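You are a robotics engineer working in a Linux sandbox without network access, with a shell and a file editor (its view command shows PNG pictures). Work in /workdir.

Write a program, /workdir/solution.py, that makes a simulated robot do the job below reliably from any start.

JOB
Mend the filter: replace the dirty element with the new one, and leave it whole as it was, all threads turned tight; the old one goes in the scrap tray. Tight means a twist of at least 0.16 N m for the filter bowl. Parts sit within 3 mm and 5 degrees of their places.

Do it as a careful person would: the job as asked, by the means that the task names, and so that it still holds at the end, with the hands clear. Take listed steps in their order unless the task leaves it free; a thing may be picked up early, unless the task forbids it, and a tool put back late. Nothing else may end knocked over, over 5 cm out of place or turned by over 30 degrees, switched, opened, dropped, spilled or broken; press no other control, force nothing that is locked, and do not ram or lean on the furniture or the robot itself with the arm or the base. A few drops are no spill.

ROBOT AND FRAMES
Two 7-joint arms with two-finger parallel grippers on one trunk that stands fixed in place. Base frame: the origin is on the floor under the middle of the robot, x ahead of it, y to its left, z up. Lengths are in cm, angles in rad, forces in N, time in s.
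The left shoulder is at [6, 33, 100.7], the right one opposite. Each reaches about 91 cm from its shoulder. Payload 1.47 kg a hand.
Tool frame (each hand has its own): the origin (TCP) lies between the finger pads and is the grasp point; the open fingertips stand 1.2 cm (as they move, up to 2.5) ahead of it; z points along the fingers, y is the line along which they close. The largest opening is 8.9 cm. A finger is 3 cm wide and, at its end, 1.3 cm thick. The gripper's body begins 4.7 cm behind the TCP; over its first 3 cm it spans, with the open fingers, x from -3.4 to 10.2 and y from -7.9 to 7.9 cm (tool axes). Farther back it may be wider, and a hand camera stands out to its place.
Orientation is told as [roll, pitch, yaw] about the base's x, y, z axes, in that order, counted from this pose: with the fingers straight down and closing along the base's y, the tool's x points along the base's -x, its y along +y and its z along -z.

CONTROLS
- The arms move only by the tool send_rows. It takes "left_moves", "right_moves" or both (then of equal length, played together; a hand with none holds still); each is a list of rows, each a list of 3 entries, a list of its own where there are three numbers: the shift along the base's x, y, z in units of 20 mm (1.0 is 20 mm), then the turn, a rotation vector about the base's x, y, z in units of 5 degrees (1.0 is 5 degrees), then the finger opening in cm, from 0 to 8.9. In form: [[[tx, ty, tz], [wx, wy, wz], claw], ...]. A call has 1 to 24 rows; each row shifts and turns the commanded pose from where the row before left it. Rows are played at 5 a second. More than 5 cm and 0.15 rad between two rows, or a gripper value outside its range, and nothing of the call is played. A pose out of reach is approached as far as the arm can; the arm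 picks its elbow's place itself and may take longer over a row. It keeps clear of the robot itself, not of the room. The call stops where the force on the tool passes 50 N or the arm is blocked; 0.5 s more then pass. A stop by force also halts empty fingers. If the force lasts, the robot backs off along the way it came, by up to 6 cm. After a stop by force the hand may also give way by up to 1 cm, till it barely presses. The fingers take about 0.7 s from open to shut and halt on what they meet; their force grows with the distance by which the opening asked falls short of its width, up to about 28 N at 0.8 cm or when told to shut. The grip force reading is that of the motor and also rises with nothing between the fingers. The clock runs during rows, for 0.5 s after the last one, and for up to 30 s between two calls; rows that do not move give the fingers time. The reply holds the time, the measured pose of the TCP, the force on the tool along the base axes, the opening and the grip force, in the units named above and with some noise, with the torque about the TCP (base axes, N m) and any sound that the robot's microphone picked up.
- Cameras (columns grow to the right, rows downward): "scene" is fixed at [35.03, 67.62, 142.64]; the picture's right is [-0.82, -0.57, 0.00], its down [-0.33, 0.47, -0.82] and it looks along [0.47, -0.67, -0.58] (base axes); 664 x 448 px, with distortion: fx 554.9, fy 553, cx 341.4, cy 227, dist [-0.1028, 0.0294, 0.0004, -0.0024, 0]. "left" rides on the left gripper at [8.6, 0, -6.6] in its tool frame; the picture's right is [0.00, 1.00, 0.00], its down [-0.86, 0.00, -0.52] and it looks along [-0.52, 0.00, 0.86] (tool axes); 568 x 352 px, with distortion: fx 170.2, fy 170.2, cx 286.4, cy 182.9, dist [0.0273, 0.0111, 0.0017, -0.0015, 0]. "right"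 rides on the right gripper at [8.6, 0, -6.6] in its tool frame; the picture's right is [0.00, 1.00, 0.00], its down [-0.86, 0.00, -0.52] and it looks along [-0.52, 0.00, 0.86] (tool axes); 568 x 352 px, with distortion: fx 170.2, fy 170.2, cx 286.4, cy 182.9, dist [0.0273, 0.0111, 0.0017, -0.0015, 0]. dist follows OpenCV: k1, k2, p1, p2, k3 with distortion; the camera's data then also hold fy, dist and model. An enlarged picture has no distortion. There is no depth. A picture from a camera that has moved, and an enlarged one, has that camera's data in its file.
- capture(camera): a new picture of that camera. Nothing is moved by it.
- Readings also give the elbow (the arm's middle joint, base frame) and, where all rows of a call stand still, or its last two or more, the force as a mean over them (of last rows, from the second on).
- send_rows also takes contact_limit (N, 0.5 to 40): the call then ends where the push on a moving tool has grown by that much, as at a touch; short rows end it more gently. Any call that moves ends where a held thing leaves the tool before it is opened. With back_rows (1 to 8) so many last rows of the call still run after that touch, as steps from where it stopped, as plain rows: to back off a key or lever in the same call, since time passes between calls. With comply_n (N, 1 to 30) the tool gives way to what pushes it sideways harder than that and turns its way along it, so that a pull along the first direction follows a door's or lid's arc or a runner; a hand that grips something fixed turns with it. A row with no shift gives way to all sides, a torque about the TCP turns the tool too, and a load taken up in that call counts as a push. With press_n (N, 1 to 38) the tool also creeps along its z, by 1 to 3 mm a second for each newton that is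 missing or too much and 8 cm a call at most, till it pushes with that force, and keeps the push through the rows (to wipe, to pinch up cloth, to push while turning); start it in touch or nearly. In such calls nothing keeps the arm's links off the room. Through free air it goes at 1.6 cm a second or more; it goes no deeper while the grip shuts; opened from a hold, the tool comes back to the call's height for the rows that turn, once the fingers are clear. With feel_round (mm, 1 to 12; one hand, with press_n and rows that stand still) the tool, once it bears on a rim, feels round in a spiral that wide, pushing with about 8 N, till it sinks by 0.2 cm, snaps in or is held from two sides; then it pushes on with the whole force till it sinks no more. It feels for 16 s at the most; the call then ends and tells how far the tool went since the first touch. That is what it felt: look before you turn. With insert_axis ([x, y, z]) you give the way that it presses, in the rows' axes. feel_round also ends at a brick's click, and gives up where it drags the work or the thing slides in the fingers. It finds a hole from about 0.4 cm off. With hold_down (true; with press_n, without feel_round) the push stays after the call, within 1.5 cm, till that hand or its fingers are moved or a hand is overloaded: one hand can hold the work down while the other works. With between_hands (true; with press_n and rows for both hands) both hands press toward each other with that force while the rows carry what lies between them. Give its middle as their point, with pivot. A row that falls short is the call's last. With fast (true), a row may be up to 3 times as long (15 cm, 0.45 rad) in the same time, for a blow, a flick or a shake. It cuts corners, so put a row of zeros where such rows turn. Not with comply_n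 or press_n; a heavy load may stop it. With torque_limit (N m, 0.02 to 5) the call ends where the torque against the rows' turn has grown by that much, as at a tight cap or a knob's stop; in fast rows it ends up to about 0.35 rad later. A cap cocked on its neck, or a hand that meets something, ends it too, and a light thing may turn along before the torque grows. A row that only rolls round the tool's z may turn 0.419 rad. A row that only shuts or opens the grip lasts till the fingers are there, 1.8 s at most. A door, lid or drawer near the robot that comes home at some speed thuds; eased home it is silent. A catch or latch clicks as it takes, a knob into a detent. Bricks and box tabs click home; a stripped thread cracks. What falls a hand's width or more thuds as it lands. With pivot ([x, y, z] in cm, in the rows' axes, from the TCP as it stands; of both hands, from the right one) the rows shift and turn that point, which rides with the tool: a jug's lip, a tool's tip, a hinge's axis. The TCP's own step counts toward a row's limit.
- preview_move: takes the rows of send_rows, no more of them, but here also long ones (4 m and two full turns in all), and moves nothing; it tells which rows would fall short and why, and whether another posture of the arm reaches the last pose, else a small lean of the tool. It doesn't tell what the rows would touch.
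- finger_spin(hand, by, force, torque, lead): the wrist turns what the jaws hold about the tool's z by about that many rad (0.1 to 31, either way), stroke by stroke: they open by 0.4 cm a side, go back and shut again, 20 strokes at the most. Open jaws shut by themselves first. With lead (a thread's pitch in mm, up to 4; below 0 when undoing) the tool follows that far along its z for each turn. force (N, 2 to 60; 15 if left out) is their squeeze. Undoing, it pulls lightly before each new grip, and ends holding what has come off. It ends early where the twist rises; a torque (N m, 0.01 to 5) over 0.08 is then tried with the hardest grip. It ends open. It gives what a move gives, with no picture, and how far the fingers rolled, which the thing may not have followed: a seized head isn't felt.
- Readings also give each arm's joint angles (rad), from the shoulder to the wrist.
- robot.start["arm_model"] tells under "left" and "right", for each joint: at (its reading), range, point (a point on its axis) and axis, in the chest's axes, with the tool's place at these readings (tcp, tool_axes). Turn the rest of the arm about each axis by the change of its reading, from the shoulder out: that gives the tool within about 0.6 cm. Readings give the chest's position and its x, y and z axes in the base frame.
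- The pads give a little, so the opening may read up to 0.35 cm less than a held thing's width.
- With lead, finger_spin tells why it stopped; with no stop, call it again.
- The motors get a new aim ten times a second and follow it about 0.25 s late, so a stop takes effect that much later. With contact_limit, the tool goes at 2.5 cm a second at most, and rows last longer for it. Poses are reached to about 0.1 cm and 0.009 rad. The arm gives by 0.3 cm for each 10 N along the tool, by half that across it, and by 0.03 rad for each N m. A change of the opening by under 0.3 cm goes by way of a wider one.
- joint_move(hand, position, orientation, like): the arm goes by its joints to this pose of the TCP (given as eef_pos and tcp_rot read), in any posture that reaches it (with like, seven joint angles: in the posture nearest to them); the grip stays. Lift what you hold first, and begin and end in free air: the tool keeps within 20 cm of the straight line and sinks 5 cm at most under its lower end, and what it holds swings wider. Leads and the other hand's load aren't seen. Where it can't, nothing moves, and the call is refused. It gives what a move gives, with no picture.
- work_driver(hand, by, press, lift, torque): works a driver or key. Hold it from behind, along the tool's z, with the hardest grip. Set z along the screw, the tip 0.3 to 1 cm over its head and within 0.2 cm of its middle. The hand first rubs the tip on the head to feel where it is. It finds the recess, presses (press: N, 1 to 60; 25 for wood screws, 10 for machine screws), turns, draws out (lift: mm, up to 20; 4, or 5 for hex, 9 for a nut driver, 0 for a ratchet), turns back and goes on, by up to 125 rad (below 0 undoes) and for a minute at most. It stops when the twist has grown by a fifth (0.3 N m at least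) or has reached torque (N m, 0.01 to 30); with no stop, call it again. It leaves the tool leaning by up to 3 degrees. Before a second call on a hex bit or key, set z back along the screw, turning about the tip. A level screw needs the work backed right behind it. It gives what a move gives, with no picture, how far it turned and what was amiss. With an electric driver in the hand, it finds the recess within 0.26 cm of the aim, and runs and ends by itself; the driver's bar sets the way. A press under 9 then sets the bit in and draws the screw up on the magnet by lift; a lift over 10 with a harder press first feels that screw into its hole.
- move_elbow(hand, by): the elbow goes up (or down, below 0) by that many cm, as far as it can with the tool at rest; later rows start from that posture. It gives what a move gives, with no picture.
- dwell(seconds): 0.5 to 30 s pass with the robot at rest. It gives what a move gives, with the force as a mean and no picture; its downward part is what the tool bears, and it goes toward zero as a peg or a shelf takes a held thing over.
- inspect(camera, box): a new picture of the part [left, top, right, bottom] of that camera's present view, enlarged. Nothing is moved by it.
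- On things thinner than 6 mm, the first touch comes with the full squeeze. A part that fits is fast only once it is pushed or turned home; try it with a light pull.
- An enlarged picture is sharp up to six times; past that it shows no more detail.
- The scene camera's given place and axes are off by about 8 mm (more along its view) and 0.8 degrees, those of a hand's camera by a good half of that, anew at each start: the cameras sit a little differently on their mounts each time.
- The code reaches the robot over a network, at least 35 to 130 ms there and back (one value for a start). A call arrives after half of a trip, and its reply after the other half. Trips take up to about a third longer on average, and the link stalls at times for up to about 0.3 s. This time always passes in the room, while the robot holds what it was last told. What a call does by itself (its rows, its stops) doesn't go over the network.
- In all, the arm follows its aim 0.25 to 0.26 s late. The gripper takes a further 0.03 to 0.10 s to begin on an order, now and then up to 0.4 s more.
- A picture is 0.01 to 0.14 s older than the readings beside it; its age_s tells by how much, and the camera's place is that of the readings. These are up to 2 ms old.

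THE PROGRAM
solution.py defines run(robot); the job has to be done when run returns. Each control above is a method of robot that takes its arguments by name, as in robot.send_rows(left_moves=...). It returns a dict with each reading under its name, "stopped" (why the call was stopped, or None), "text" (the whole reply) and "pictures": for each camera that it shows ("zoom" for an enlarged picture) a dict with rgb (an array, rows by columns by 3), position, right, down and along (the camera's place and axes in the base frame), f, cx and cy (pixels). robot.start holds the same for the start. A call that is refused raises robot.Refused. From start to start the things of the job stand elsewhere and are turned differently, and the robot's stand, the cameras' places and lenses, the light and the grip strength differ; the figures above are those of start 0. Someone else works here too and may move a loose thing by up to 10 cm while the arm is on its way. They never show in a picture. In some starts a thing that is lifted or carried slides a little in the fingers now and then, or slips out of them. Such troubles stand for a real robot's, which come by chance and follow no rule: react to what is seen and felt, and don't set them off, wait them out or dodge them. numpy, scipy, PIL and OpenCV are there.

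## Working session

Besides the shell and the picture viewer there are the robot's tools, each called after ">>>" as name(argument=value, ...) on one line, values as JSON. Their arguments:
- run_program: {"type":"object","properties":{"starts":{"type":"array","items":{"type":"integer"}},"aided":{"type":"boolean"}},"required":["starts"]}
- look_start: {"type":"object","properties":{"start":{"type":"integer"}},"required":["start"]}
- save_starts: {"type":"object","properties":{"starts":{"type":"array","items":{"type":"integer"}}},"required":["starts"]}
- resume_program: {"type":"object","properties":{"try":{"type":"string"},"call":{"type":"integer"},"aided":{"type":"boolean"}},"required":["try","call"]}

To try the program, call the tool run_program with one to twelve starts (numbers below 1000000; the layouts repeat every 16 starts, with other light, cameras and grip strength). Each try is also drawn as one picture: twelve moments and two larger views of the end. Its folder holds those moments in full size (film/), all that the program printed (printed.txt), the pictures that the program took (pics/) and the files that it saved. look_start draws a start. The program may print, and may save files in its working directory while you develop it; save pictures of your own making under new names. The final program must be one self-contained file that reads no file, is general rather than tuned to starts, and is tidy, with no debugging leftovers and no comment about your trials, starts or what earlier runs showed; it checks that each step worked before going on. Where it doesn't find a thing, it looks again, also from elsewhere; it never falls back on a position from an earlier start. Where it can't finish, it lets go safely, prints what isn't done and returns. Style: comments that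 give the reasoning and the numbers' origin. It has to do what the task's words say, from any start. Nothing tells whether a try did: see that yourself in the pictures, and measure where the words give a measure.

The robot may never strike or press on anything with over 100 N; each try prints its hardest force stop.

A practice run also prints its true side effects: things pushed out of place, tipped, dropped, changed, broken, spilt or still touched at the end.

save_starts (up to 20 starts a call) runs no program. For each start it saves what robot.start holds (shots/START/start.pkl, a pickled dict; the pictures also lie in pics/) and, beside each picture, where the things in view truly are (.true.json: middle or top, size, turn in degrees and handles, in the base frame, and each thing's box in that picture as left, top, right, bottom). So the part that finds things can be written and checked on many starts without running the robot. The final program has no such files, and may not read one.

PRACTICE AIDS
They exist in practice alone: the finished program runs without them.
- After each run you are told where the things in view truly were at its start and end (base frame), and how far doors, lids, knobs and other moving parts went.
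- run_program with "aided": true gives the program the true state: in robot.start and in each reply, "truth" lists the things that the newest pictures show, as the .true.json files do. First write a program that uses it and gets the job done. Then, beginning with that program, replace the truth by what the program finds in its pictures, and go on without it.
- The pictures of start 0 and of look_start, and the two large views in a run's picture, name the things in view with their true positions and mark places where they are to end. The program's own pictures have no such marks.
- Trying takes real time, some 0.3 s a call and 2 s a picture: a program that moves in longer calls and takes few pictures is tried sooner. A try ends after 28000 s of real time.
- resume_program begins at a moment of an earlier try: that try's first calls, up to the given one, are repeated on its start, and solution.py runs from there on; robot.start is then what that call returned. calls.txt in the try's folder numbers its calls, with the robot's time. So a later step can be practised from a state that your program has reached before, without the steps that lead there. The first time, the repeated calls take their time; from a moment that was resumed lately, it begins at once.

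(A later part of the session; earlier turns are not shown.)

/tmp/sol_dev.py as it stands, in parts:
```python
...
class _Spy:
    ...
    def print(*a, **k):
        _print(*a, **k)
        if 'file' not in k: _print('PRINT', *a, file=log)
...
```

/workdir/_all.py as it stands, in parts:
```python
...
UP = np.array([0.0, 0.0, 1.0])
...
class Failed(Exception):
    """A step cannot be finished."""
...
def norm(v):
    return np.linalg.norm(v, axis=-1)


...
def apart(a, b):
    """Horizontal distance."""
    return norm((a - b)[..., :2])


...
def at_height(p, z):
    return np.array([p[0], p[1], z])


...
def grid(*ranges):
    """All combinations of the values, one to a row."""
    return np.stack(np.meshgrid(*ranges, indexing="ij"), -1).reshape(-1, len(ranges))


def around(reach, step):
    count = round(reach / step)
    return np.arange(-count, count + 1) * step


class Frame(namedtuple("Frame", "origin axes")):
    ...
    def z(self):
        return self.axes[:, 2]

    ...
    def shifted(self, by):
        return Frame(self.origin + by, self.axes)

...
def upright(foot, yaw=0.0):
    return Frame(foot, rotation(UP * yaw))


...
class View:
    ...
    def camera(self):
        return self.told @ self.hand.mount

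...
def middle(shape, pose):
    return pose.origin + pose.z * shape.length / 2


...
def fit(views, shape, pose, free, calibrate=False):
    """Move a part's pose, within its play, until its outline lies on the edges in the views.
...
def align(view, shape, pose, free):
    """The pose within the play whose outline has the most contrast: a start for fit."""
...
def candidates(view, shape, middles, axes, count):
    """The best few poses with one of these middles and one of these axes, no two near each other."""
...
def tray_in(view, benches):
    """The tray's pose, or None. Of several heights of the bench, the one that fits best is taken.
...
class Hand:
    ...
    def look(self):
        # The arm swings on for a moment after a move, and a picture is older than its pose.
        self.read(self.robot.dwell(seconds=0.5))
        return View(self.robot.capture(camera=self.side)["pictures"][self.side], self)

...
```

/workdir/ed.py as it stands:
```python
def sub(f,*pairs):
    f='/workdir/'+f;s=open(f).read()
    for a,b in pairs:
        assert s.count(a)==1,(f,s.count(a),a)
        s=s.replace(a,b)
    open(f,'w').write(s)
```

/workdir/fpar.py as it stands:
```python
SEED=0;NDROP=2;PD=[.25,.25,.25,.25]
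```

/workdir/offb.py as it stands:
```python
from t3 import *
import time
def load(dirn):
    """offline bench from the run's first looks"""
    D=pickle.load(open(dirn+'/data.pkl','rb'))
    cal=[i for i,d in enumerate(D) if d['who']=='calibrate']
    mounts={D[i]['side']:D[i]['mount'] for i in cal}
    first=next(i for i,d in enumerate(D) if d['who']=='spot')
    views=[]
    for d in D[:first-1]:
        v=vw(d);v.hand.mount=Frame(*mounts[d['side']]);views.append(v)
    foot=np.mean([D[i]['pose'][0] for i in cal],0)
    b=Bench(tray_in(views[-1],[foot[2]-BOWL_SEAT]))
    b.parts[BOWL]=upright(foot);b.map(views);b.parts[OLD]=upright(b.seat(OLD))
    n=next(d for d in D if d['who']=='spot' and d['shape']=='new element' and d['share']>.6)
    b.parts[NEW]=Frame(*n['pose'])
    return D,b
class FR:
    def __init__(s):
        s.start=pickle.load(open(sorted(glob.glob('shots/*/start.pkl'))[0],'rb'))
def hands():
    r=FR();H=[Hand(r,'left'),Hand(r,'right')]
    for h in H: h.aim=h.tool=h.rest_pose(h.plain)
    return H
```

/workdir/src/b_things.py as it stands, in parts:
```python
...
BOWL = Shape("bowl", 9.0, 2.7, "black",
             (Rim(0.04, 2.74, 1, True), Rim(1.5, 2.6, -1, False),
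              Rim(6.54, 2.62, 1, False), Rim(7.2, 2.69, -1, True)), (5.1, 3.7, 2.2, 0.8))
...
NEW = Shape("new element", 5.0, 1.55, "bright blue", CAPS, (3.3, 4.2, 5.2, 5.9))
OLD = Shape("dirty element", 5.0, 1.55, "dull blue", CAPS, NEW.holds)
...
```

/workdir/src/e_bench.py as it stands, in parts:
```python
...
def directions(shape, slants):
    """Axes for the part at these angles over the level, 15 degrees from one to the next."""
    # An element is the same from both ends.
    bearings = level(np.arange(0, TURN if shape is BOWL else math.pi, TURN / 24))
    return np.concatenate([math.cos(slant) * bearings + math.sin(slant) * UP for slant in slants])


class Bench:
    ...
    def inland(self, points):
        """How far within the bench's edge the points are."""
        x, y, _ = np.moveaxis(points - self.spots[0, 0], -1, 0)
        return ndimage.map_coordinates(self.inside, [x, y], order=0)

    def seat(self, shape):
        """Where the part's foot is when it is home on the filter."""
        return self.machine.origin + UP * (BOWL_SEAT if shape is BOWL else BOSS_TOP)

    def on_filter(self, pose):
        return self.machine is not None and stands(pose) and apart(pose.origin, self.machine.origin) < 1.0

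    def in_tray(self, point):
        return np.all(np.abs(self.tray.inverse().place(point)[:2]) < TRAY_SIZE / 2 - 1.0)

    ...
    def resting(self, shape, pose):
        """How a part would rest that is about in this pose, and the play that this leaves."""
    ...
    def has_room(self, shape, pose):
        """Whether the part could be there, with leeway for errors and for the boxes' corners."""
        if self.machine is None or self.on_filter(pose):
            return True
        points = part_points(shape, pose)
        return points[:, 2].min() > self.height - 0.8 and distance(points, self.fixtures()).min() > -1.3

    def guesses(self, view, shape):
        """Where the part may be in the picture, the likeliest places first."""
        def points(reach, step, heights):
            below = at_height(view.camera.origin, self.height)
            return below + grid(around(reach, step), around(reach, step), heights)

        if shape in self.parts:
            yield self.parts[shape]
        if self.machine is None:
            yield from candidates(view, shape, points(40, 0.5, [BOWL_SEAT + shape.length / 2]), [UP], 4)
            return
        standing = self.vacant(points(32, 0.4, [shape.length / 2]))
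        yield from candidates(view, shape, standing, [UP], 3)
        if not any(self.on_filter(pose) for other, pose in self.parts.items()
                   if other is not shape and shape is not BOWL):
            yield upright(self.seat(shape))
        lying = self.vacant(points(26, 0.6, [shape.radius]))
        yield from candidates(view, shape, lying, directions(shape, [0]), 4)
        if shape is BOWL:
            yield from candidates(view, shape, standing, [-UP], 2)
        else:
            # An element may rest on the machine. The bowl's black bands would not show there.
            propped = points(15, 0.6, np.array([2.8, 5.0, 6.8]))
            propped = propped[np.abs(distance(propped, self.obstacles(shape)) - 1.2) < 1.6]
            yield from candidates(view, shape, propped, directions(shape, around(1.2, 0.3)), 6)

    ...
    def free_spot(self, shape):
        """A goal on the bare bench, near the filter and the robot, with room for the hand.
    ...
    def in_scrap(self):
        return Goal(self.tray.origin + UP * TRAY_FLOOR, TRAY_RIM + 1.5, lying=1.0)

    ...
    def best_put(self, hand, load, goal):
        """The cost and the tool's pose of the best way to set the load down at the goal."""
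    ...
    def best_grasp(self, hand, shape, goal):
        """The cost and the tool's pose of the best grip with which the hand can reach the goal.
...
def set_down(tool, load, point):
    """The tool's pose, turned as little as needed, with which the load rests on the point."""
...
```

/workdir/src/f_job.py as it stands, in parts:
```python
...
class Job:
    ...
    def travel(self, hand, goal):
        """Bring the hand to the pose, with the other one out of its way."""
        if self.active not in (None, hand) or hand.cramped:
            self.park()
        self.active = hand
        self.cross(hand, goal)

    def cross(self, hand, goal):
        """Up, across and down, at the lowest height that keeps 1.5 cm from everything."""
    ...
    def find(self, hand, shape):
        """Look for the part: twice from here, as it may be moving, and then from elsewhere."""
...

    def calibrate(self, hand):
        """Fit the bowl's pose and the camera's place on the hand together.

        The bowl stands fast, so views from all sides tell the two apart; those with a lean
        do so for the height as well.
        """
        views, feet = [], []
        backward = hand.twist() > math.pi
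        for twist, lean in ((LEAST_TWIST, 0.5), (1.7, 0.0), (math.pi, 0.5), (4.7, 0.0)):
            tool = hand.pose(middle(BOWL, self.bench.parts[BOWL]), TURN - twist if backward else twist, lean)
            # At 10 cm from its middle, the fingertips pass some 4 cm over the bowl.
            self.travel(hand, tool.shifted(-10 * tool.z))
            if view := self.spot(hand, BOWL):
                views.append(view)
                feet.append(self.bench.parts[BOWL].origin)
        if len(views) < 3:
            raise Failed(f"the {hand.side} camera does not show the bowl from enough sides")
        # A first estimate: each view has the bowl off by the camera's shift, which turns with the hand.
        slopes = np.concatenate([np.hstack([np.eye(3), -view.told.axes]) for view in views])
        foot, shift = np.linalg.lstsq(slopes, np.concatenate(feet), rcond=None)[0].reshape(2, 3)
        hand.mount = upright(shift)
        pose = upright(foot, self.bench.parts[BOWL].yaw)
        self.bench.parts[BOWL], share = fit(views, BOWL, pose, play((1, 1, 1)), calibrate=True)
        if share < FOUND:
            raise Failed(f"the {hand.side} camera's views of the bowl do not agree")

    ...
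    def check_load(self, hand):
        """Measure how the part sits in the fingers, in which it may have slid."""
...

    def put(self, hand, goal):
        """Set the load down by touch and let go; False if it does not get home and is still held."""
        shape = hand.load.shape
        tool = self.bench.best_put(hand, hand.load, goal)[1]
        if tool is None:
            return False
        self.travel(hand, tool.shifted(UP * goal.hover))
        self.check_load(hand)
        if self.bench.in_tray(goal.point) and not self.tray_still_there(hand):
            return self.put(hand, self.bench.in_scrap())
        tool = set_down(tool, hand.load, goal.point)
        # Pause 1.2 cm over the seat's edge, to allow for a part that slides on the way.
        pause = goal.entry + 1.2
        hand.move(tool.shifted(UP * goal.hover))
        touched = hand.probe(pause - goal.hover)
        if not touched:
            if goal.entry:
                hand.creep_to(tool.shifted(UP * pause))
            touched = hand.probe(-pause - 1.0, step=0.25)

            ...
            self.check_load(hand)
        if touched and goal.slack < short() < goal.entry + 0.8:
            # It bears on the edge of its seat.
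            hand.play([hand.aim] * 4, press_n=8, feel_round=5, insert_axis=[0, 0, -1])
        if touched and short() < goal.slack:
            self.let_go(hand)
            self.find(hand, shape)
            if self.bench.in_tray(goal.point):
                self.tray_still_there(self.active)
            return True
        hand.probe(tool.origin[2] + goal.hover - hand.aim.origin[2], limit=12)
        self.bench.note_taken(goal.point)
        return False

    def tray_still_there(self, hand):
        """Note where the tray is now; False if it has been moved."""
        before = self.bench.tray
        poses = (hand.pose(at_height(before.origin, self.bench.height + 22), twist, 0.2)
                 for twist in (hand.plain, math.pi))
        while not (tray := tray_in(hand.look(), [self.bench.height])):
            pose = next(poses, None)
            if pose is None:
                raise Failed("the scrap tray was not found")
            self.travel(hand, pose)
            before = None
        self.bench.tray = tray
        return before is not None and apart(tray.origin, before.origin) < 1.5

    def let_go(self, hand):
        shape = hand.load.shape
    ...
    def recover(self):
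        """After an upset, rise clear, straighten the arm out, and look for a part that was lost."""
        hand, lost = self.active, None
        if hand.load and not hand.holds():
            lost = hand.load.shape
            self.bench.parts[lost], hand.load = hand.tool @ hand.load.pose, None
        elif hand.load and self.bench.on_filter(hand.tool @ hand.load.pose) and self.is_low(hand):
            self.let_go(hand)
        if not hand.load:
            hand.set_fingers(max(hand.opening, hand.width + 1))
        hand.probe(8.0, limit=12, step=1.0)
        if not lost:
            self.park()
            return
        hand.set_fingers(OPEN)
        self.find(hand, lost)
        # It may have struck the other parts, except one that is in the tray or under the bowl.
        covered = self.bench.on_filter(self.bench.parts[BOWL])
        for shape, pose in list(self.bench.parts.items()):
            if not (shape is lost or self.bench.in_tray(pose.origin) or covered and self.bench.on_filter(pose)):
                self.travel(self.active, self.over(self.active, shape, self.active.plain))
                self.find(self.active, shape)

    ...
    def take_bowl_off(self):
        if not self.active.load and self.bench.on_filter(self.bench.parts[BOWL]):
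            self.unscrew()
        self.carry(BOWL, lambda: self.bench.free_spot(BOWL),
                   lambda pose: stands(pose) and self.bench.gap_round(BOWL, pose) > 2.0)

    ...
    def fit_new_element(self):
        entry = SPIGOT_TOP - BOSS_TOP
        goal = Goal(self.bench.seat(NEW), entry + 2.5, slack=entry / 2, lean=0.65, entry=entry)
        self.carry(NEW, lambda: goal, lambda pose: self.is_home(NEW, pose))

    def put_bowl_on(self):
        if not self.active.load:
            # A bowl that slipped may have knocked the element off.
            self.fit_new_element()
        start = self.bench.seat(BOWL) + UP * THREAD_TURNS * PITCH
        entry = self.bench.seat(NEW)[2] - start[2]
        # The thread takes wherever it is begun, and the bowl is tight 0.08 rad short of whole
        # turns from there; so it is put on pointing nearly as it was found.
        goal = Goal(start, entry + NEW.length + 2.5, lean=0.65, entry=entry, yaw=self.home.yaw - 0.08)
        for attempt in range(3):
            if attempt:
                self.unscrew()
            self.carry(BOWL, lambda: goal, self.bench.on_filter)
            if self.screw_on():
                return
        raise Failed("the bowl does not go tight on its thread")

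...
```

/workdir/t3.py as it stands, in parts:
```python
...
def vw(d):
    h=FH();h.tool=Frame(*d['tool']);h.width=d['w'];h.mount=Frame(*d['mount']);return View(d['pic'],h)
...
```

```bash
cd /workdir && cat > after.sh <<'EOF'
#!/bin/bash
# after.sh DIR nth-drop lines [minshare digit]
awk -v n=$2 '/has left the fingers/{c++} c>=n' $1/log.txt | sed -e 's/stopped in row \([0-9]*\) (\(left\|right\) hand): /r\1 /' -e 's/the force on the tool changed by as much as was asked.*/touch/' -e 's/, /,/g' -e 's/ F \[.*\] Tz \S* / /' | cut -c1-${5:-170} | grep -v "share 0\.[0-${4:-3}]" | head -$3
EOF
chmod +x after.sh; grep -A3 "^DROP put_bowl" runs/023_start40/log.txt | cut -c1-150; ./after.sh runs/023_start40 4 40; echo; ./after.sh runs/023_start44 2 50; grep -n "TWIST" -B2 runs/023_start42/log.txt | cut -c1-200
```

```text
DROP put_bowl_on row 4 of 5
347 514.6 l travel/cross/move 9 [68.55, 8.93, 92.17] [0.005, 0.0, 2.293] F [0.7, -0.1, 0.5] Tz 0.02 w 0.02 q [0.546, 0.244, 1.342, -0.59]  
PRINT the bowl has left the fingers
348 516.0 l persist/recover/set_fingers 3 [68.55, 8.93, 92.17] [0.005, 0.0, 2.293] F [-0.1, -0.3, 0.0] Tz 0.03 w 0.99 q [0.546, 0.244, 1.342, -0.59]  
PRINT the bowl has left the fingers
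348 516.0 l persist/recover/set_fingers 3 [68.55,8.93,92.17] [0.005,0.0,2.293] w 0.99 q [0.546,0.244,1.342,-0.59]  
349 519.9 l persist/recover/probe 8 [68.57,8.94,100.14] [0.003,0.002,2.295] w 0.99 q [0.483,0.236,1.611,-0.559]  
350 521.6 l persist/recover/set_fingers 3 [68.57,8.91,100.12] [0.003,0.002,2.293] w 8.86 q [0.483,0.234,1.609,-0.559]  
   FIT 132 spot bowl left share 0.46 [72.24,0.6,77.09] tilt 98.1 err [2.14,-9.3,-7.91] (32,-64.0) 
   FIT 140 spot bowl left share 0.42 [70.2,13.91,79.43] tilt 14.2 err [0.1,4.01,-5.57] (32,-64.0) 
   FIT 144 spot bowl left share 0.49 [72.01,0.61,76.45] tilt 94.7 err [1.91,-9.29,-8.55] (32,-64.0) 
377 539.5 l travel/cross/move 17 [68.5,8.84,100.17] [0.0,0.002,0.028] w 8.86 q [0.347,-0.042,1.599,-2.73]  
378 540.6 l travel/cross/move 2 [68.28,9.05,94.05] [0.002,0.002,0.029] w 8.86 q [0.377,0.012,1.365,-2.751]  
392 548.8 l travel/cross/move 2 [68.27,9.04,99.91] [0.0,0.0,0.029] w 8.86 q [0.37,0.005,1.56,-2.745]  
393 553.4 l travel/cross/move 20 [68.45,8.87,100.1] [0.003,0.002,2.775] w 8.86 q [0.503,0.255,1.597,-0.084]  
394 554.5 l travel/cross/move 2 [68.52,8.85,94.09] [0.004,0.002,2.772] w 8.86 q [0.583,0.302,1.398,-0.133]  
   FIT 170 spot bowl left share 0.49 [75.08,8.57,76.72] tilt 79.0 err [4.98,-1.33,-8.28] (32,-64.0) 
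408 562.9 l travel/cross/move 3 [68.74,8.82,105.53] [0.002,0.073,2.766] w 8.86 q [0.485,0.295,1.679,-0.089]  
409 567.7 l travel/cross/move 21 [56.91,19.68,105.78] [0.0,0.002,0.147] w 8.86 q [0.368,0.021,1.398,-2.756]  
420 576.7 l travel/cross/move 5 [56.89,-0.41,106.09] [0.003,0.003,-0.181] w 8.86 q [0.588,0.003,1.559,-2.745]  
421 577.5 l travel/cross/move 1 [57.03,0.06,105.64] [0.002,0.002,-0.173] w 8.86 q [0.583,0.005,1.536,-2.744]  
432 588.0 l park/cross/move 13 [41.93,33.23,105.18] [0.0,-0.002,1.203] w 8.86 q [0.29,-0.101,1.358,-1.848]  
433 588.8 l park/cross/move 1 [42.01,33.04,105.77] [-0.002,-0.002,1.201] w 8.86 q [0.291,-0.099,1.374,-1.845]  
434 590.5 l travel/park/unfold 0 [42.01,32.98,105.68] [0.0,-0.002,0.4] w 8.86 q [0.201,-0.066,1.368,-2.679]  
435 592.1 r travel/cross/move 5 [57.2,-19.88,105.56] [-0.003,0.005,-0.152] w 4.92 q [0.291,0.007,1.401,-2.744]  
448 601.3 r travel/cross/move 5 [57.22,0.04,105.59] [0.0,0.002,0.173] w 4.92 q [0.492,-0.061,1.538,-2.71]  
458 611.4 r park/cross/move 13 [41.99,-32.78,105.76] [0.002,0.0,-1.201] w 4.92 q [0.18,-0.058,1.368,-1.88]  
459 613.3 r travel/park/unfold 0 [42.06,-32.94,105.75] [0.002,0.0,-0.401] w 4.92 q [0.162,-0.051,1.37,-2.69]  
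460 618.0 l travel/cross/move 20 [64.07,-0.17,105.56] [0.002,0.068,2.623] w 8.86 q [0.513,-0.01,1.642,0.003]  
461 618.8 l travel/cross/move 1 [64.11,-0.12,105.52] [0.002,0.068,2.623] w 8.86 q [0.511,-0.01,1.641,0.003]  
474 627.9 l travel/cross/move 5 [63.8,19.98,105.55] [0.003,-0.002,2.922] w 8.86 q [0.272,0.035,1.494,-0.017]  
   FIT 228 spot bowl left share 0.42 [49.25,43.95,76.61] tilt 90.0 err [-20.85,34.05,-8.39] (32,-64.0) 
488 638.1 l travel/cross/move 6 [64.0,40.79,105.55] [0.003,-0.002,-3.004] w 8.86 q [0.021,0.087,1.484,-0.045]  
497 645.7 l park/cross/move 6 [41.91,33.19,105.63] [0.002,0.002,-3.14] w 8.86 q [0.136,-0.045,1.367,0.04]  
498 649.5 l travel/park/unfold 0 [42.0,33.04,105.75] [0.0,0.0,0.401] w 8.86 q [0.176,-0.058,1.37,-2.686]  
499 654.5 r travel/cross/move 20 [64.15,0.11,105.88] [0.0,0.068,-2.623] w 4.92 q [0.503,-0.037,1.679,0.01]  
500 655.3 r travel/cross/move 1 [64.17,0.1,105.89] [0.0,0.068,-2.623] w 4.92 q [0.503,-0.037,1.679,0.009]  
   FIT 249 spot bowl right share 0.58 [66.44,-12.32,78.61] tilt 115.8 err [-3.66,-22.22,-6.39] (32,-64.0) 
   FIT 251 spot bowl right share 0.41 [48.29,2.99,78.42] tilt 180.0 err [-21.81,-6.91,-6.58] (32,-64.0) 
514 664.8 r travel/cross/move 5 [63.98,-19.87,105.67] [-0.003,0.0,-2.92] w 4.92 q [0.248,0.019,1.501,-0.009]  
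527 674.7 r travel/cross/move 6 [63.78,-41.13,105.82] [0.0,0.0,3.005] w 4.92 q [-0.005,0.07,1.484,-0.044]  
PRINT stopped,as the bowl was not found. Not done: screw the bowl on tight
539 683.0 r park/cross/move 6 [41.83,-33.09,105.45] [0.0,0.002,-3.14] w 4.92 q [0.106,-0.037,1.36,0.031]  
540 686.8 r withdraw/park/unfold 0 [42.06,-32.96,105.68] [0.002,0.0,-0.396] w 4.92 q [0.201,-0.065,1.368,-2.681]  

PRINT the bowl has left the fingers
201 308.5 l persist/recover/set_fingers 3 [67.37,12.83,92.0] [0.004,0.007,2.103] w 1.01 q [0.586,0.283,1.255,-0.869]  
202 312.3 l persist/recover/probe 8 [67.39,12.84,99.99] [0.004,0.009,2.103] w 1.01 q [0.543,0.262,1.475,-0.841]  
203 314.1 l persist/recover/set_fingers 3 [67.39,12.83,99.99] [0.004,0.009,2.103] w 8.89 q [0.543,0.262,1.475,-0.841]  
   FIT 63 spot bowl left share 0.43 [71.95,5.42,75.64] tilt 98.9 err [-0.55,48.62,-1.06] (90,127.0) 
   FIT 64 spot bowl left share 0.50 [74.73,13.15,77.09] tilt 89.1 err [2.23,56.35,0.39] (90,127.0) 
   FIT 73 spot bowl left share 0.43 [72.23,5.18,76.3] tilt 102.3 err [-0.27,48.38,-0.4] (90,127.0) 
   FIT 74 spot bowl left share 0.51 [74.73,13.12,77.2] tilt 89.1 err [2.23,56.32,0.5] (90,127.0) 
226 331.7 l travel/cross/move 15 [67.48,12.68,100.02] [-0.005,0.004,0.072] w 8.89 q [0.354,0.047,1.475,-2.773]  
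227 332.7 l travel/cross/move 2 [67.5,12.71,94.02] [-0.003,0.005,0.075] w 8.89 q [0.387,0.077,1.3,-2.787]  
   FIT 88 spot bowl left share 0.42 [87.85,13.2,80.13] tilt 159.1 err [15.35,56.4,3.43] (90,127.0) 
240 340.9 l travel/cross/move 2 [67.57,12.72,99.9] [-0.005,0.003,0.075] w 8.89 q [0.372,0.068,1.475,-2.78]  
241 345.5 l travel/cross/move 20 [67.47,12.66,99.94] [-0.004,0.007,2.819] w 8.89 q [0.6,0.319,1.484,-0.148]  
242 346.5 l travel/cross/move 2 [67.53,12.58,94.07] [-0.002,0.009,2.815] w 8.89 q [0.654,0.353,1.319,-0.183]  
256 354.7 l travel/cross/move 3 [67.66,12.6,105.75] [-0.006,0.011,2.815] w 8.89 q [0.501,0.351,1.724,-0.12]  
257 359.2 l travel/cross/move 20 [57.12,20.13,105.7] [-0.007,0.002,0.147] w 8.89 q [0.436,0.044,1.395,-2.779]  
271 369.2 l travel/cross/move 5 [57.12,0.13,105.82] [-0.005,0.005,-0.176] w 8.89 q [0.627,0.051,1.546,-2.773]  
284 380.9 l park/cross/move 13 [42.29,33.1,105.81] [-0.004,0.0,1.194] w 8.89 q [0.375,-0.126,1.374,-1.829]  
285 382.6 l travel/park/unfold 0 [42.01,33.0,105.69] [0.003,0.0,0.398] w 8.89 q [0.171,-0.059,1.37,-2.688]  
286 385.0 r travel/cross/move 5 [57.05,-20.07,105.68] [0.001,0.003,-0.153] w 8.88 q [0.312,0.016,1.396,-2.751]  
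300 393.5 r travel/cross/move 5 [57.05,-0.14,105.81] [-0.002,0.0,0.171] w 8.88 q [0.508,-0.051,1.541,-2.714]  
311 403.4 r park/cross/move 13 [42.08,-32.96,105.74] [0.005,0.004,-1.199] w 8.88 q [0.195,-0.061,1.367,-1.883]  
312 405.1 r travel/park/unfold 0 [42.07,-32.95,105.74] [0.002,-0.002,-0.399] w 8.88 q [0.164,-0.052,1.368,-2.69]  
313 409.9 l travel/cross/move 20 [63.98,0.03,105.64] [0.005,0.067,2.629] w 8.89 q [0.499,-0.024,1.639,0.01]  
314 410.6 l travel/cross/move 1 [63.98,0.04,105.68] [0.007,0.066,2.625] w 8.89 q [0.499,-0.024,1.637,0.009]  
   FIT 152 spot bowl left share 0.51 [73.65,-7.58,75.39] tilt 84.5 err [1.15,35.62,-1.31] (90,127.0) 
   FIT 153 spot bowl left share 0.52 [74.48,-11.28,75.55] tilt 84.6 err [1.98,31.92,-1.15] (90,127.0) 
   FIT 155 spot bowl left share 0.53 [68.72,-11.59,76.7] tilt 79.9 err [-3.78,31.61,0.0] (90,127.0) 
328 419.5 l travel/cross/move 5 [64.12,20.02,105.68] [-0.003,0.001,2.92] w 8.89 q [0.258,0.019,1.501,-0.012]  
   FIT 164 spot bowl left share 0.40 [73.3,6.19,76.9] tilt 81.7 err [0.8,49.39,0.2] (90,127.0) 
   FIT 166 spot bowl left share 0.50 [74.7,14.88,77.72] tilt 89.1 err [2.2,58.08,1.02] (90,127.0) 
342 429.2 l travel/cross/move 6 [64.05,40.95,105.69] [0.002,0.0,-3.004] w 8.89 q [0.003,0.079,1.485,-0.042]  
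354 437.2 l park/cross/move 6 [42.06,33.04,105.68] [-0.002,-0.002,-3.138] w 8.89 q [0.115,-0.038,1.368,0.04]  
355 441.0 l travel/park/unfold 0 [42.05,33.01,105.71] [-0.004,-0.002,0.4] w 8.89 q [0.201,-0.066,1.367,-2.677]  
356 446.4 r travel/cross/move 20 [63.91,-0.08,105.78] [0.0,0.065,-2.627] w 8.88 q [0.499,-0.035,1.648,0.012]  
357 447.2 r travel/cross/move 1 [63.96,-0.06,105.71] [0.0,0.065,-2.625] w 8.88 q [0.499,-0.035,1.648,0.012]  
   FIT 184 spot bowl right share 0.53 [73.73,-8.26,75.45] tilt 86.2 err [1.23,34.94,-1.25] (90,127.0) 
   FIT 185 spot bowl right share 0.49 [77.62,-4.61,77.64] tilt 93.9 err [5.12,38.59,0.94] (90,127.0) 
367 454.6 r travel/cross/move 5 [63.93,-20.01,105.64] [-0.003,0.002,-2.915] w 8.88 q [0.248,0.021,1.496,-0.017]  
   FIT 192 spot bowl right share 0.47 [68.69,-13.87,75.13] tilt 83.9 err [-3.81,29.33,-1.57] (90,127.0) 
378 462.8 r travel/cross/move 6 [63.99,-40.82,105.73] [0.002,0.001,3.005] w 8.88 q [0.002,0.07,1.48,-0.04]  
PRINT stopped,as the bowl was not found. Not done: screw the bowl on tight
386 468.3 r park/cross/move 6 [42.04,-32.84,105.63] [0.002,0.003,3.142] w 8.88 q [0.112,-0.037,1.363,0.04]  
387 472.8 r withdraw/park/unfold 0 [42.03,-33.01,105.75] [0.002,0.002,-0.4] w 8.88 q [0.169,-0.054,1.372,-2.69]  
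313-419 682.6 l grip_bowl/grip/set_fingers 3 [68.52, 13.96, 83.67] [-0.009, 0.005, -0.937] F [-2.6, -2.4, 0.0] Tz 0.01 w 5.16 q [0.541, 0.3, 1.108, 2.342]  
314-420 685.6 l screw_on/wind/roll 12 [68.47, 14.05, 83.59] [-0.007, 0.005, 2.19] F [-2.8, 1.0, 0.5] Tz 0.04 w 5.16 q [0.152, -0.168, 1.051, -0.565]  
315:   TWIST 0.028 {'name': 'filter bowl', 'centre': [68.5, 14.0, 83.0], 'size': [5.4, 5.4, 9.0], 'yaw': -54.0, 'tilt': 0, 'foot_top_z': [78.5, 87.5]}
316-425 690.7 l screw_on/wind/roll 1 [68.48, 14.05, 83.58] [-0.007, 0.006, 1.943] F [-4.0, 0.3, 0.4] Tz 0.03 w 5.16 q [0.119, -0.202, 1.056, -0.798]  
317:   TWIST 0.033 {'name': 'filter bowl', 'centre': [68.5, 14.0, 83.0], 'size': [5.4, 5.4, 9.0], 'yaw': -68.0, 'tilt': 0, 'foot_top_z': [78.5, 87.5]}
318-430 695.8 l screw_on/wind/roll 1 [68.49, 14.06, 83.57] [-0.005, 0.007, 1.702] F [-1.1, -0.4, 0.4] Tz 0.2 w 5.16 q [0.087, -0.236, 1.061, -1.021]  
319:   TWIST 0.110 {'name': 'filter bowl', 'centre': [68.5, 14.0, 83.0], 'size': [5.4, 5.4, 9.0], 'yaw': -82.0, 'tilt': 0, 'foot_top_z': [78.5, 87.5]}
320-435 700.9 l screw_on/wind/roll 1 [68.49, 14.05, 83.56] [-0.005, 0.007, 1.505] F [0.4, 0.2, -0.2] Tz 0.29 w 5.16 q [0.063, -0.262, 1.068, -1.204]  
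321:   TWIST 0.220 {'name': 'filter bowl', 'centre': [68.5, 14.0, 83.0], 'size': [5.4, 5.4, 9.0], 'yaw': -93.0, 'tilt': 0, 'foot_top_z': [78.5, 87.5]}
322-440 706.0 l screw_on/wind/roll 1 [68.49, 14.05, 83.56] [-0.003, 0.009, 1.466] F [-0.6, 0.0, 0.9] Tz 0.46 w 5.16 q [0.058, -0.267, 1.07, -1.243]  
323:   TWIST 0.525 {'name': 'filter bowl', 'centre': [68.5, 14.0, 83.0], 'size': [5.4, 5.4, 9.0], 'yaw': -95.0, 'tilt': 0, 'foot_top_z': [78.5, 87.5]}
```

```bash
cd /workdir && for s in 33 42 48 38; do echo == $s; awk '/^DROP scrap/{f=1} /done: put the dirty/{f=0} f' runs/023_start$s/log.txt | grep -v "share 0\.[0-4]" | sed -e 's/ F \[.*\] Tz.* q / q /' | cut -c1-130 | grep "dirty\|grip\|DROP"; done; python3 sumr.py 'runs/023*' | sed -e 's/load .* q0/q0/' | cut -c1-700
```

```text
== 33
DROP scrap_old_element row 4 of 12
PRINT the dirty element has left the fingers
   FIT 66 spot dirty element left share 0.99 [58.12, 8.59, 75.38] tilt 90.0 err [-0.28, 0.19, -0.22] (90, -7.0) 
   FIT 72 spot dirty element left share 0.92 [58.29, 8.54, 75.56] tilt 90.0 err [-0.11, 0.14, -0.04] (90, -7.0) 
   FIT 74 spot dirty element left share 0.93 [58.28, 8.59, 75.59] tilt 90.0 err [-0.12, 0.19, -0.01] (90, -7.0) 
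210 334.4 l take/grip/set_fingers 3 [58.3, 10.49, 77.45] [0.002, -0.146, -1.703] q [-0.138, -0.286, 0.702, 1.972]  
   FIT 76 check_load dirty element left share 0.94 [60.62, -11.82, 81.13] tilt 89.7 err [-0.28, -0.02, 0.03] (90, 105.0) 
   FIT 79 spot dirty element left share 0.94 [60.5, -10.88, 75.96] tilt 90.0 err [-0.2, 0.02, -0.04] (90, 105.0) 
== 42
DROP scrap_old_element row 8 of 13
PRINT the dirty element has left the fingers
   FIT 71 spot dirty element left share 0.94 [66.06, 0.98, 75.4] tilt 89.7 err [-0.24, 0.38, -0.2] (90, 20.0) 
   FIT 77 spot dirty element right share 0.95 [66.38, 0.45, 75.63] tilt 90.0 err [0.08, -0.15, 0.03] (90, 20.0) 
   FIT 79 spot dirty element right share 0.92 [66.36, 0.5, 75.65] tilt 90.0 err [0.06, -0.1, 0.05] (90, 20.0) 
212 324.1 r take/grip/set_fingers 3 [67.46, -2.34, 77.68] [0.002, -0.15, 1.922] q [0.45, 0.225, 1.051, 1.529]  
   FIT 81 check_load dirty element right share 0.68 [67.79, -14.01, 81.37] tilt 90.0 err [-0.01, -0.31, 0.17] (90, -12.0) 
   FIT 85 check_load dirty element right share 0.58 [67.98, -13.94, 80.88] tilt 90.1 err [-0.02, -0.34, 0.18] (91, -12.0) 
   FIT 89 check_load dirty element right share 0.59 [67.94, -14.0, 81.2] tilt 90.1 err [0.04, -0.4, 0.2] (91, -11.0) 
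   FIT 93 check_load dirty element right share 0.50 [67.9, -13.79, 81.1] tilt 90.3 err [-0.0, -0.49, 0.2] (91, -11.0) 
   FIT 97 check_load dirty element right share 0.53 [68.14, -13.72, 80.92] tilt 89.9 err [-0.06, -0.52, 0.22] (91, -10.0) 
   FIT 101 check_load dirty element right share 0.53 [67.87, -13.82, 80.75] tilt 90.0 err [-0.03, -0.42, 0.15] (91, -11.0) 
   FIT 105 check_load dirty element right share 0.50 [68.05, -14.24, 81.05] tilt 90.1 err [-0.05, -0.54, 0.15] (91, -11.0) 
   FIT 109 check_load dirty element right share 0.54 [67.9, -14.33, 80.93] tilt 89.9 err [-0.1, -0.53, 0.23] (91, -11.0) 
   FIT 113 check_load dirty element right share 0.51 [67.83, -13.49, 80.88] tilt 90.1 err [-0.07, -0.49, 0.18] (91, -11.0) 
   FIT 116 spot dirty element right share 0.99 [68.12, -13.04, 75.87] tilt 90.0 err [0.12, -0.04, -0.03] (90, -15.0) 
== 48
DROP scrap_old_element row 9 of 10
PRINT the dirty element has left the fingers
   FIT 46 spot dirty element right share 0.98 [62.5, -17.17, 76.8] tilt 0.0 err [-0.1, -0.07, -0.1] (0, -151.0) 
== 38
DROP scrap_old_element row 5 of 9
PRINT the dirty element has left the fingers
   FIT 92 spot dirty element left share 0.57 [64.64, -4.62, 75.72] tilt 90.0 err [-0.06, 0.08, 0.12] (90, 155.0) 
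   FIT 93 spot dirty element left share 0.62 [65.36, -4.12, 74.06] tilt 79.7 err [0.66, 0.58, -1.54] (90, 155.0) 
   FIT 96 spot dirty element left share 0.64 [64.76, -4.55, 75.39] tilt 89.2 err [0.06, 0.15, -0.21] (90, 155.0) 
   FIT 106 spot dirty element left share 0.73 [62.64, -3.69, 75.34] tilt 90.0 err [0.04, 0.21, -0.16] (90, 155.0) 
   FIT 108 spot dirty element right share 0.68 [62.54, -4.03, 75.65] tilt 90.0 err [-0.06, -0.13, 0.15] (90, 155.0) 
   FIT 110 spot dirty element right share 0.63 [62.57, -3.95, 75.61] tilt 90.0 err [-0.03, -0.05, 0.11] (90, 155.0) 
275 395.8 r take/grip/set_fingers 3 [62.0, -4.89, 77.55] [-0.004, 0.005, 1.142] q [0.45, -0.026, 0.873, 2.482]  
   FIT 112 check_load dirty element right share 0.82 [61.79, -14.68, 81.07] tilt 89.8 err [0.09, -0.18, 0.17] (90, -120.0) 
   FIT 115 spot dirty element right share 0.97 [61.76, -14.57, 76.06] tilt 90.0 err [0.06, -0.17, 0.16] (90, -120.0) 
023_start16 spots 48 miss 18 lowest hit 0.59 top miss 0.40 q0 1.0 q6 2.77 F 6 Tz 0.26 ['the bowl has left the fingers', 'the new element has left the fingers']
023_start32 spots 53 miss 13 lowest hit 0.64 top miss 0.34 q0 2.1 q6 2.98 F 6 Tz 0.30 ['the bowl has left the fingers', 'the new element has left the fingers', '239:>> heard: thud', 'the bowl has left the fingers', '257:drag/probe the force on the tool changed ', '272:drag/probe the force on the tool changed ']
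023_start33 spots 52 miss 20 lowest hit 0.65 top miss 0.49 q0 2.0 q6 2.80 F 6 Tz 0.26 ['90:>> heard: thud', 'the bowl has left the fingers', '124:drag/probe the force on the tool changed ', '176:>> heard: thud', 'the dirty element has left the fingers', '257:carry/put it sank and bears again, or is']
023_start38 spots 86 miss 41 lowest hit 0.52 top miss 0.47 q0 1.8 q6 2.88 F 5 Tz 0.27 ['86:>> heard: thud', 'the bowl has left the fingers', '138:drag/probe the force on the tool changed ', 'the dirty element has left the fingers', '249:drag/probe the force on the tool changed ', '301:drag/probe the force on the tool changed ', '311:drag/probe the force on the tool changed ', '373:carry/put it sank and bears again, or is']
023_start40 spots 208 miss 169 lowest hit 0.58 top miss 0.49 q0 1.2 q6 2.81 F 5 Tz 0.07 ['the bowl has left the fingers', 'the dirty element has left the fingers', '188:drag/probe the force on the tool changed ', '216:cross/move the held thing left the tool; ', 'the dirty element has left the fingers', 'the bowl has left the fingers', 'stopped, as the bowl was not found. Not done: screw the bowl on tight']
023_start41 spots 35 miss 6 lowest hit 0.62 top miss 0.22 q0 1.1 q6 2.78 F 5 Tz 0.30 ['the new element has left the fingers', '185:carry/put it sank and bears again, or is', '205:>> heard: thud', 'the bowl has left the fingers']
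023_start42 spots 57 miss 24 lowest hit 0.60 top miss 0.34 q0 1.7 q6 2.82 F 7 Tz 0.46 ['90:>> heard: thud', 'the bowl has left the fingers', '176:>> heard: thud', 'the dirty element has left the fingers', '367:carry/put it sank and bears again, or is']
023_start44 spots 154 miss 126 lowest hit 0.51 top miss 0.50 q0 1.1 q6 2.79 F 5 Tz 0.05 ['145:>> heard: thud', 'the new element has left the fingers', '200:>> heard: thud', 'the bowl has left the fingers', 'stopped, as the bowl was not found. Not done: screw the bowl on tight']
023_start46 spots 136 miss 124 lowest hit 0.65 top miss 0.49 q0 0.9 q6 2.80 F 4 Tz 0.05 ['89:>> heard: thud, thud, thud', 'the bowl has left the fingers', 'stopped, as the bowl was not found. Not done: take the bowl off; put the dirty eleme']
023_start47 spots 146 miss 135 lowest hit 0.62 top miss 0.49 q0 1.0 q6 2.75 F 5 Tz 0.06 ['95:>> heard: thud, thud, thud', 'the bowl has left the fingers', 'stopped, as the bowl was not found. Not done: take the bowl off; put the dirty eleme']
023_start48 spots 33 miss 4 lowest hit 0.65 top miss 0.22 q0 1.0 q6 2.77 F 8 Tz 0.32 ['86:>> heard: thud', 'the bowl has left the fingers', '149:>> heard: thud', 'the dirty element has left the fingers']
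023_start49 spots 127 miss 116 lowest hit 0.53 top miss 0.50 q0 1.0 q6 2.78 F 6 Tz 0.05 ['85:>> heard: thud, thud', 'the bowl has left the fingers', 'stopped, as the bowl was not found. Not done: take the bowl off; put the dirty eleme']
```

```bash
cd /workdir && cat > /tmp/e3.py <<'EOF'
import sys; sys.path.insert(0,'/workdir')
from ed import sub
sub('src/e_bench.py',
('''        """How far within the bench's edge the points are."""''','''        """How far within the bench's edge the points are; beyond the map it is taken to run on."""'''),
('''[x, y], order=0)''','''[x, y], order=0, mode="nearest")'''),
('''            yield from candidates(view, shape, standing, [-UP], 2)
''','''            yield from candidates(view, shape, standing, [-UP], 2)
            askew = self.machine.origin + grid(around(3, 0.5), around(3, 0.5), [9.5, 10.5, 11.5])
            yield from candidates(view, shape, askew, directions(shape, [0.8, 1.05, 1.3]), 2)
'''),
)
sub('src/f_job.py',
('''        tool = self.bench.best_put(hand, hand.load, goal)[1]
        if tool is None:
            return False
        self.travel(hand, tool.shifted(UP * goal.hover))
        self.check_load(hand)
        if self.bench.in_tray(goal.point) and not self.tray_still_there(hand):
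            return self.put(hand, self.bench.in_scrap())
        tool = set_down(tool, hand.load, goal.point)
''','''        tool = self.hover(hand, goal)
        if tool and self.bench.in_tray(goal.point):
            # The tray is loose, and may have been moved.
            self.find_tray(hand)
            goal = self.bench.in_scrap()
            tool = self.hover(hand, goal)
        if not tool:
            return False
        self.check_load(hand)
        tool = set_down(tool, hand.load, goal.point)
'''),
('''    def put(self, hand, goal):''','''    def hover(self, hand, goal):
        """Bring the load over the goal; gives the tool's pose for setting it down, or None."""
        tool = self.bench.best_put(hand, hand.load, goal)[1]
        if tool:
            self.travel(hand, tool.shifted(UP * goal.hover))
        return tool

    def put(self, hand, goal):'''),
('''                self.tray_still_there(self.active)
''','''                self.find_tray(self.active)
'''),
('''    def tray_still_there(self, hand):
        """Note where the tray is now; False if it has been moved."""
        before = self.bench.tray
        poses = (hand.pose(at_height(before.origin, self.bench.height + 22), twist, 0.2)
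                 for twist in (hand.plain, math.pi))
        while not (tray := tray_in(hand.look(), [self.bench.height])):
            pose = next(poses, None)
            if pose is None:
                raise Failed("the scrap tray was not found")
            self.travel(hand, pose)
            before = None
        self.bench.tray = tray
        return before is not None and apart(tray.origin, before.origin) < 1.5

''',''),
('''    def calibrate(self, hand):''','''    def find_tray(self, hand):
        """Look for the tray from here, and then from higher up."""
        above = at_height(self.bench.tray.origin, self.bench.height + 22)
        for pose in (hand.aim, *(hand.pose(above, twist, 0.2) for twist in (hand.twist(), hand.plain, math.pi))):
            self.cross(hand, pose)
            if tray := tray_in(hand.look(), [self.bench.height]):
                self.bench.tray = tray
                return
        raise Failed("the scrap tray was not found")

    def calibrate(self, hand):'''),
('''        # It may have struck the other parts, except one that is in the tray or under the bowl.
        covered = self.bench.on_filter(self.bench.parts[BOWL])
        for shape, pose in list(self.bench.parts.items()):
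            if not (shape is lost or self.bench.in_tray(pose.origin) or covered and self.bench.on_filter(pose)):
''','''        # It may have struck the other parts on the bench.
        for shape, pose in list(self.bench.parts.items()):
            if not (shape is lost or self.bench.in_tray(pose.origin) or self.bench.on_filter(pose)):
'''),
('''        if not self.active.load:
            # A bowl that slipped may have knocked the element off.
            self.fit_new_element()
''','''        if not self.bench.on_filter(self.bench.parts[BOWL]):
            # A bowl that has slipped may hang askew on the element, or may have knocked it off.
            self.take_bowl_off()
            self.find(self.active, NEW)
            self.fit_new_element()
'''),
)
EOF
python3 /tmp/e3.py && cat > t18.py <<'EOF'
from offb import *
D,b=load('runs/023_start40');sh=BOWL;del b.parts[sh];b.parts[NEW]=upright(b.seat(NEW));del b.parts[OLD]
looks=[(i,d) for i,d in enumerate(D) if d['who']=='look' and d['clock']>521][:6]
for i,d in looks:
    v=vw(d);T=d['all'][TN[sh.name]];print('look',i,d['side'],d['clock'],v.camera.origin,T['centre'],T['tilt'])
    for g in b.guesses(v,sh):
        p,free=b.resting(sh,g)
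        e=norm(middle(sh,g)-T['centre'])
        if e<4:
            q,s=fit([v],sh,align(v,sh,p,free),free)
            print('   ',middle(sh,g),g.z,'err %.1f'%e,'->',middle(sh,q)-T['centre'],'tilt %.0f share %.2f'%(np.degrees(np.arccos(q.z[2])),s),b.has_room(sh,q))
            if s>.65:
                b.parts[sh]=q;H=hands();r=b.best_grasp(H[0],sh,b.free_spot(sh));print(r[0],r[1] and (r[1].origin,r[1].z));del b.parts[sh]
EOF
python3 t18.py
```

```text
look 126 left 522.7 [ 73.91   2.52 106.92] [70.1, 9.9, 85.0] 32
    [68.51  9.   83.05] [0. 0. 1.] err 2.7 -> [-1.34 -0.71 -0.95] tilt 3 share 0.38 True
    [70.51 10.   85.55] [0.43 0.25 0.87] err 0.7 -> [ 0.1   0.35 -0.48] tilt 32 share 0.90 True
3.3846141880451865 (array([70.45, 10.43, 85.02]), array([ 0.24,  0.17, -0.96]))
look 138 left 529.7 [ 73.91   2.52 106.92] [70.1, 9.9, 85.0] 32
    [68.51  9.   83.05] [0. 0. 1.] err 2.7 -> [-1.34 -0.71 -0.95] tilt 3 share 0.38 True
    [70.51 10.   85.55] [0.43 0.25 0.87] err 0.7 -> [ 0.1   0.35 -0.5 ] tilt 32 share 0.88 True
3.3972414765601875 (array([70.46, 10.43, 85.01]), array([ 0.24,  0.17, -0.96]))
look 150 left 541.7 [ 59.91   9.22 100.87] [70.1, 9.9, 85.0] 32
    [68.51  9.   83.05] [0. 0. 1.] err 2.7 -> [-1.82 -0.82 -3.57] tilt 3 share 0.33 True
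    [70.51 10.   84.55] [0.6  0.35 0.72] err 0.6 -> [ 0.43  0.09 -0.8 ] tilt 37 share 0.94 True
3.396591946973926 (array([70.84, 10.18, 84.68]), array([ 0.25,  0.15, -0.96]))
    [69.01  7.5  85.55] [ 0.43 -0.25  0.87] err 2.7 -> [ 0.18 -1.19 -0.5 ] tilt 43 share 0.45 True
look 162 left 555.6 [ 76.27   5.65 100.88] [70.1, 9.9, 85.0] 32
    [68.51  9.   83.05] [0. 0. 1.] err 2.7 -> [-1.6  -0.69 -1.  ] tilt 1 share 0.37 True
    [70.01 10.   84.55] [0.43 0.25 0.87] err 0.5 -> [-0.04  0.24 -0.32] tilt 31 share 0.88 True
4.5725739133819925 (array([70.32, 10.31, 85.19]), array([ 0.36,  0.24, -0.9 ]))
    [70.01  6.5  84.55] [-0.49 -0.49  0.72] err 3.4 -> [-0.49 -2.94 -1.26] tilt 52 share 0.42 True
look 174 left 568.8 [ 48.62  18.91 112.57] [70.1, 9.9, 85.0] 32
    [68.51  9.   83.05] [0. 0. 1.] err 2.7 -> [-1.78 -1.14 -1.64] tilt 1 share 0.27 True
    [71.01  9.5  83.55] [0.67 0.18 0.72] err 1.8 -> [ 0.43 -0.4  -0.76] tilt 43 share 0.86 True
3.0155808855814747 (array([70.89,  9.68, 84.68]), array([ 0.13,  0.06, -0.99]))
    [69.01 11.5  85.55] [0.7  0.   0.72] err 2.0 -> [ 0.02 -0.19 -0.16] tilt 43 share 0.77 True
3.3135546738634876 (array([70.48,  9.9 , 85.28]), array([ 0.13,  0.07, -0.99]))
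look 183 left 578.5 [ 48.91   1.92 112.41] [70.1, 9.9, 85.0] 32
    [68.51  9.   83.05] [0. 0. 1.] err 2.7 -> [-1.71 -0.69 -1.5 ] tilt 2 share 0.24 True
    [70.51 10.   84.55] [0.6  0.35 0.72] err 0.6 -> [ 0.31  0.05 -0.14] tilt 35 share 0.89 True
3.1569673341202753 (array([70.71, 10.13, 85.35]), array([ 0.25,  0.15, -0.96]))
```

```bash
cd /workdir && cat > /tmp/e4.py <<'EOF'
import sys; sys.path.insert(0,'/workdir')
from ed import sub
sub('src/f_job.py',
('''        for pose in (hand.aim, *(hand.pose(above, twist, 0.2) for twist in (hand.twist(), hand.plain, math.pi))):
            self.cross(hand, pose)
            if tray := tray_in(hand.look(), [self.bench.height]):
                self.bench.tray = tray
                return
        raise Failed("the scrap tray was not found")
''','''        twists = [hand.twist(), hand.plain, math.pi]
        while not (tray := tray_in(hand.look(), [self.bench.height])):
            if not twists:
                raise Failed("the scrap tray was not found")
            self.travel(hand, hand.pose(above, twists.pop(0), 0.2))
        self.bench.tray = tray
'''))
EOF
python3 /tmp/e4.py; cat > fault.py <<'EOF'

# ======== development: forced drops ========
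import traceback as _tb
_F = {}
def FAULT(spy, name, k):
    if not _F:
        rng = np.random.default_rng(int(spy.start['pictures']['scene']['rgb'].astype(np.int64).sum()) + SEED)
        steps = rng.choice(['take_bowl_off', 'scrap_old_element', 'fit_new_element', 'put_bowl_on'], NDROP, replace=False, p=PD)
        _F.update(plan={s: int(rng.integers(1, 22)) for s in steps}, rng=rng)
        print('FAULTS', _F['plan'], file=spy.log)
    if name != 'send_rows' or not spy.job or not spy.job.active or not spy.job.active.load: return
    st = [f.name for f in _tb.extract_stack()]
    step = next((s for s in st if s in ('take_bowl_off', 'scrap_old_element', 'fit_new_element', 'put_bowl_on')), None)
    if step not in _F['plan'] or 'put' not in st or 'press_n' in k: return
    hand = spy.job.active; key = hand.side + '_moves'; rows = [list(r) for r in k[key]]
    if _F['plan'][step] >= len(rows):
        _F['plan'][step] -= len(rows); return
    i = min(_F['plan'].pop(step), 19)
    rows = rows[:i + 2]; rows += [[[0, 0, 0], [0, 0, 0], 0.0]] * (i + 5 - len(rows))
    rows = [[r[0], r[1], hand.width + 0.8 if i <= j < i + 2 else 0.0] for j, r in enumerate(rows)]
    print('DROP', step, 'row', i, 'of', len(k[key]), st[-4:-2], file=spy.log)
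    return {key: rows[:24]}
EOF
echo 'SEED=1;NDROP=3;PD=[.2,.25,.25,.3]' > fpar.py; ./build.sh fpar.py fault.py tail.py
```

```text
1594 solution.py
```

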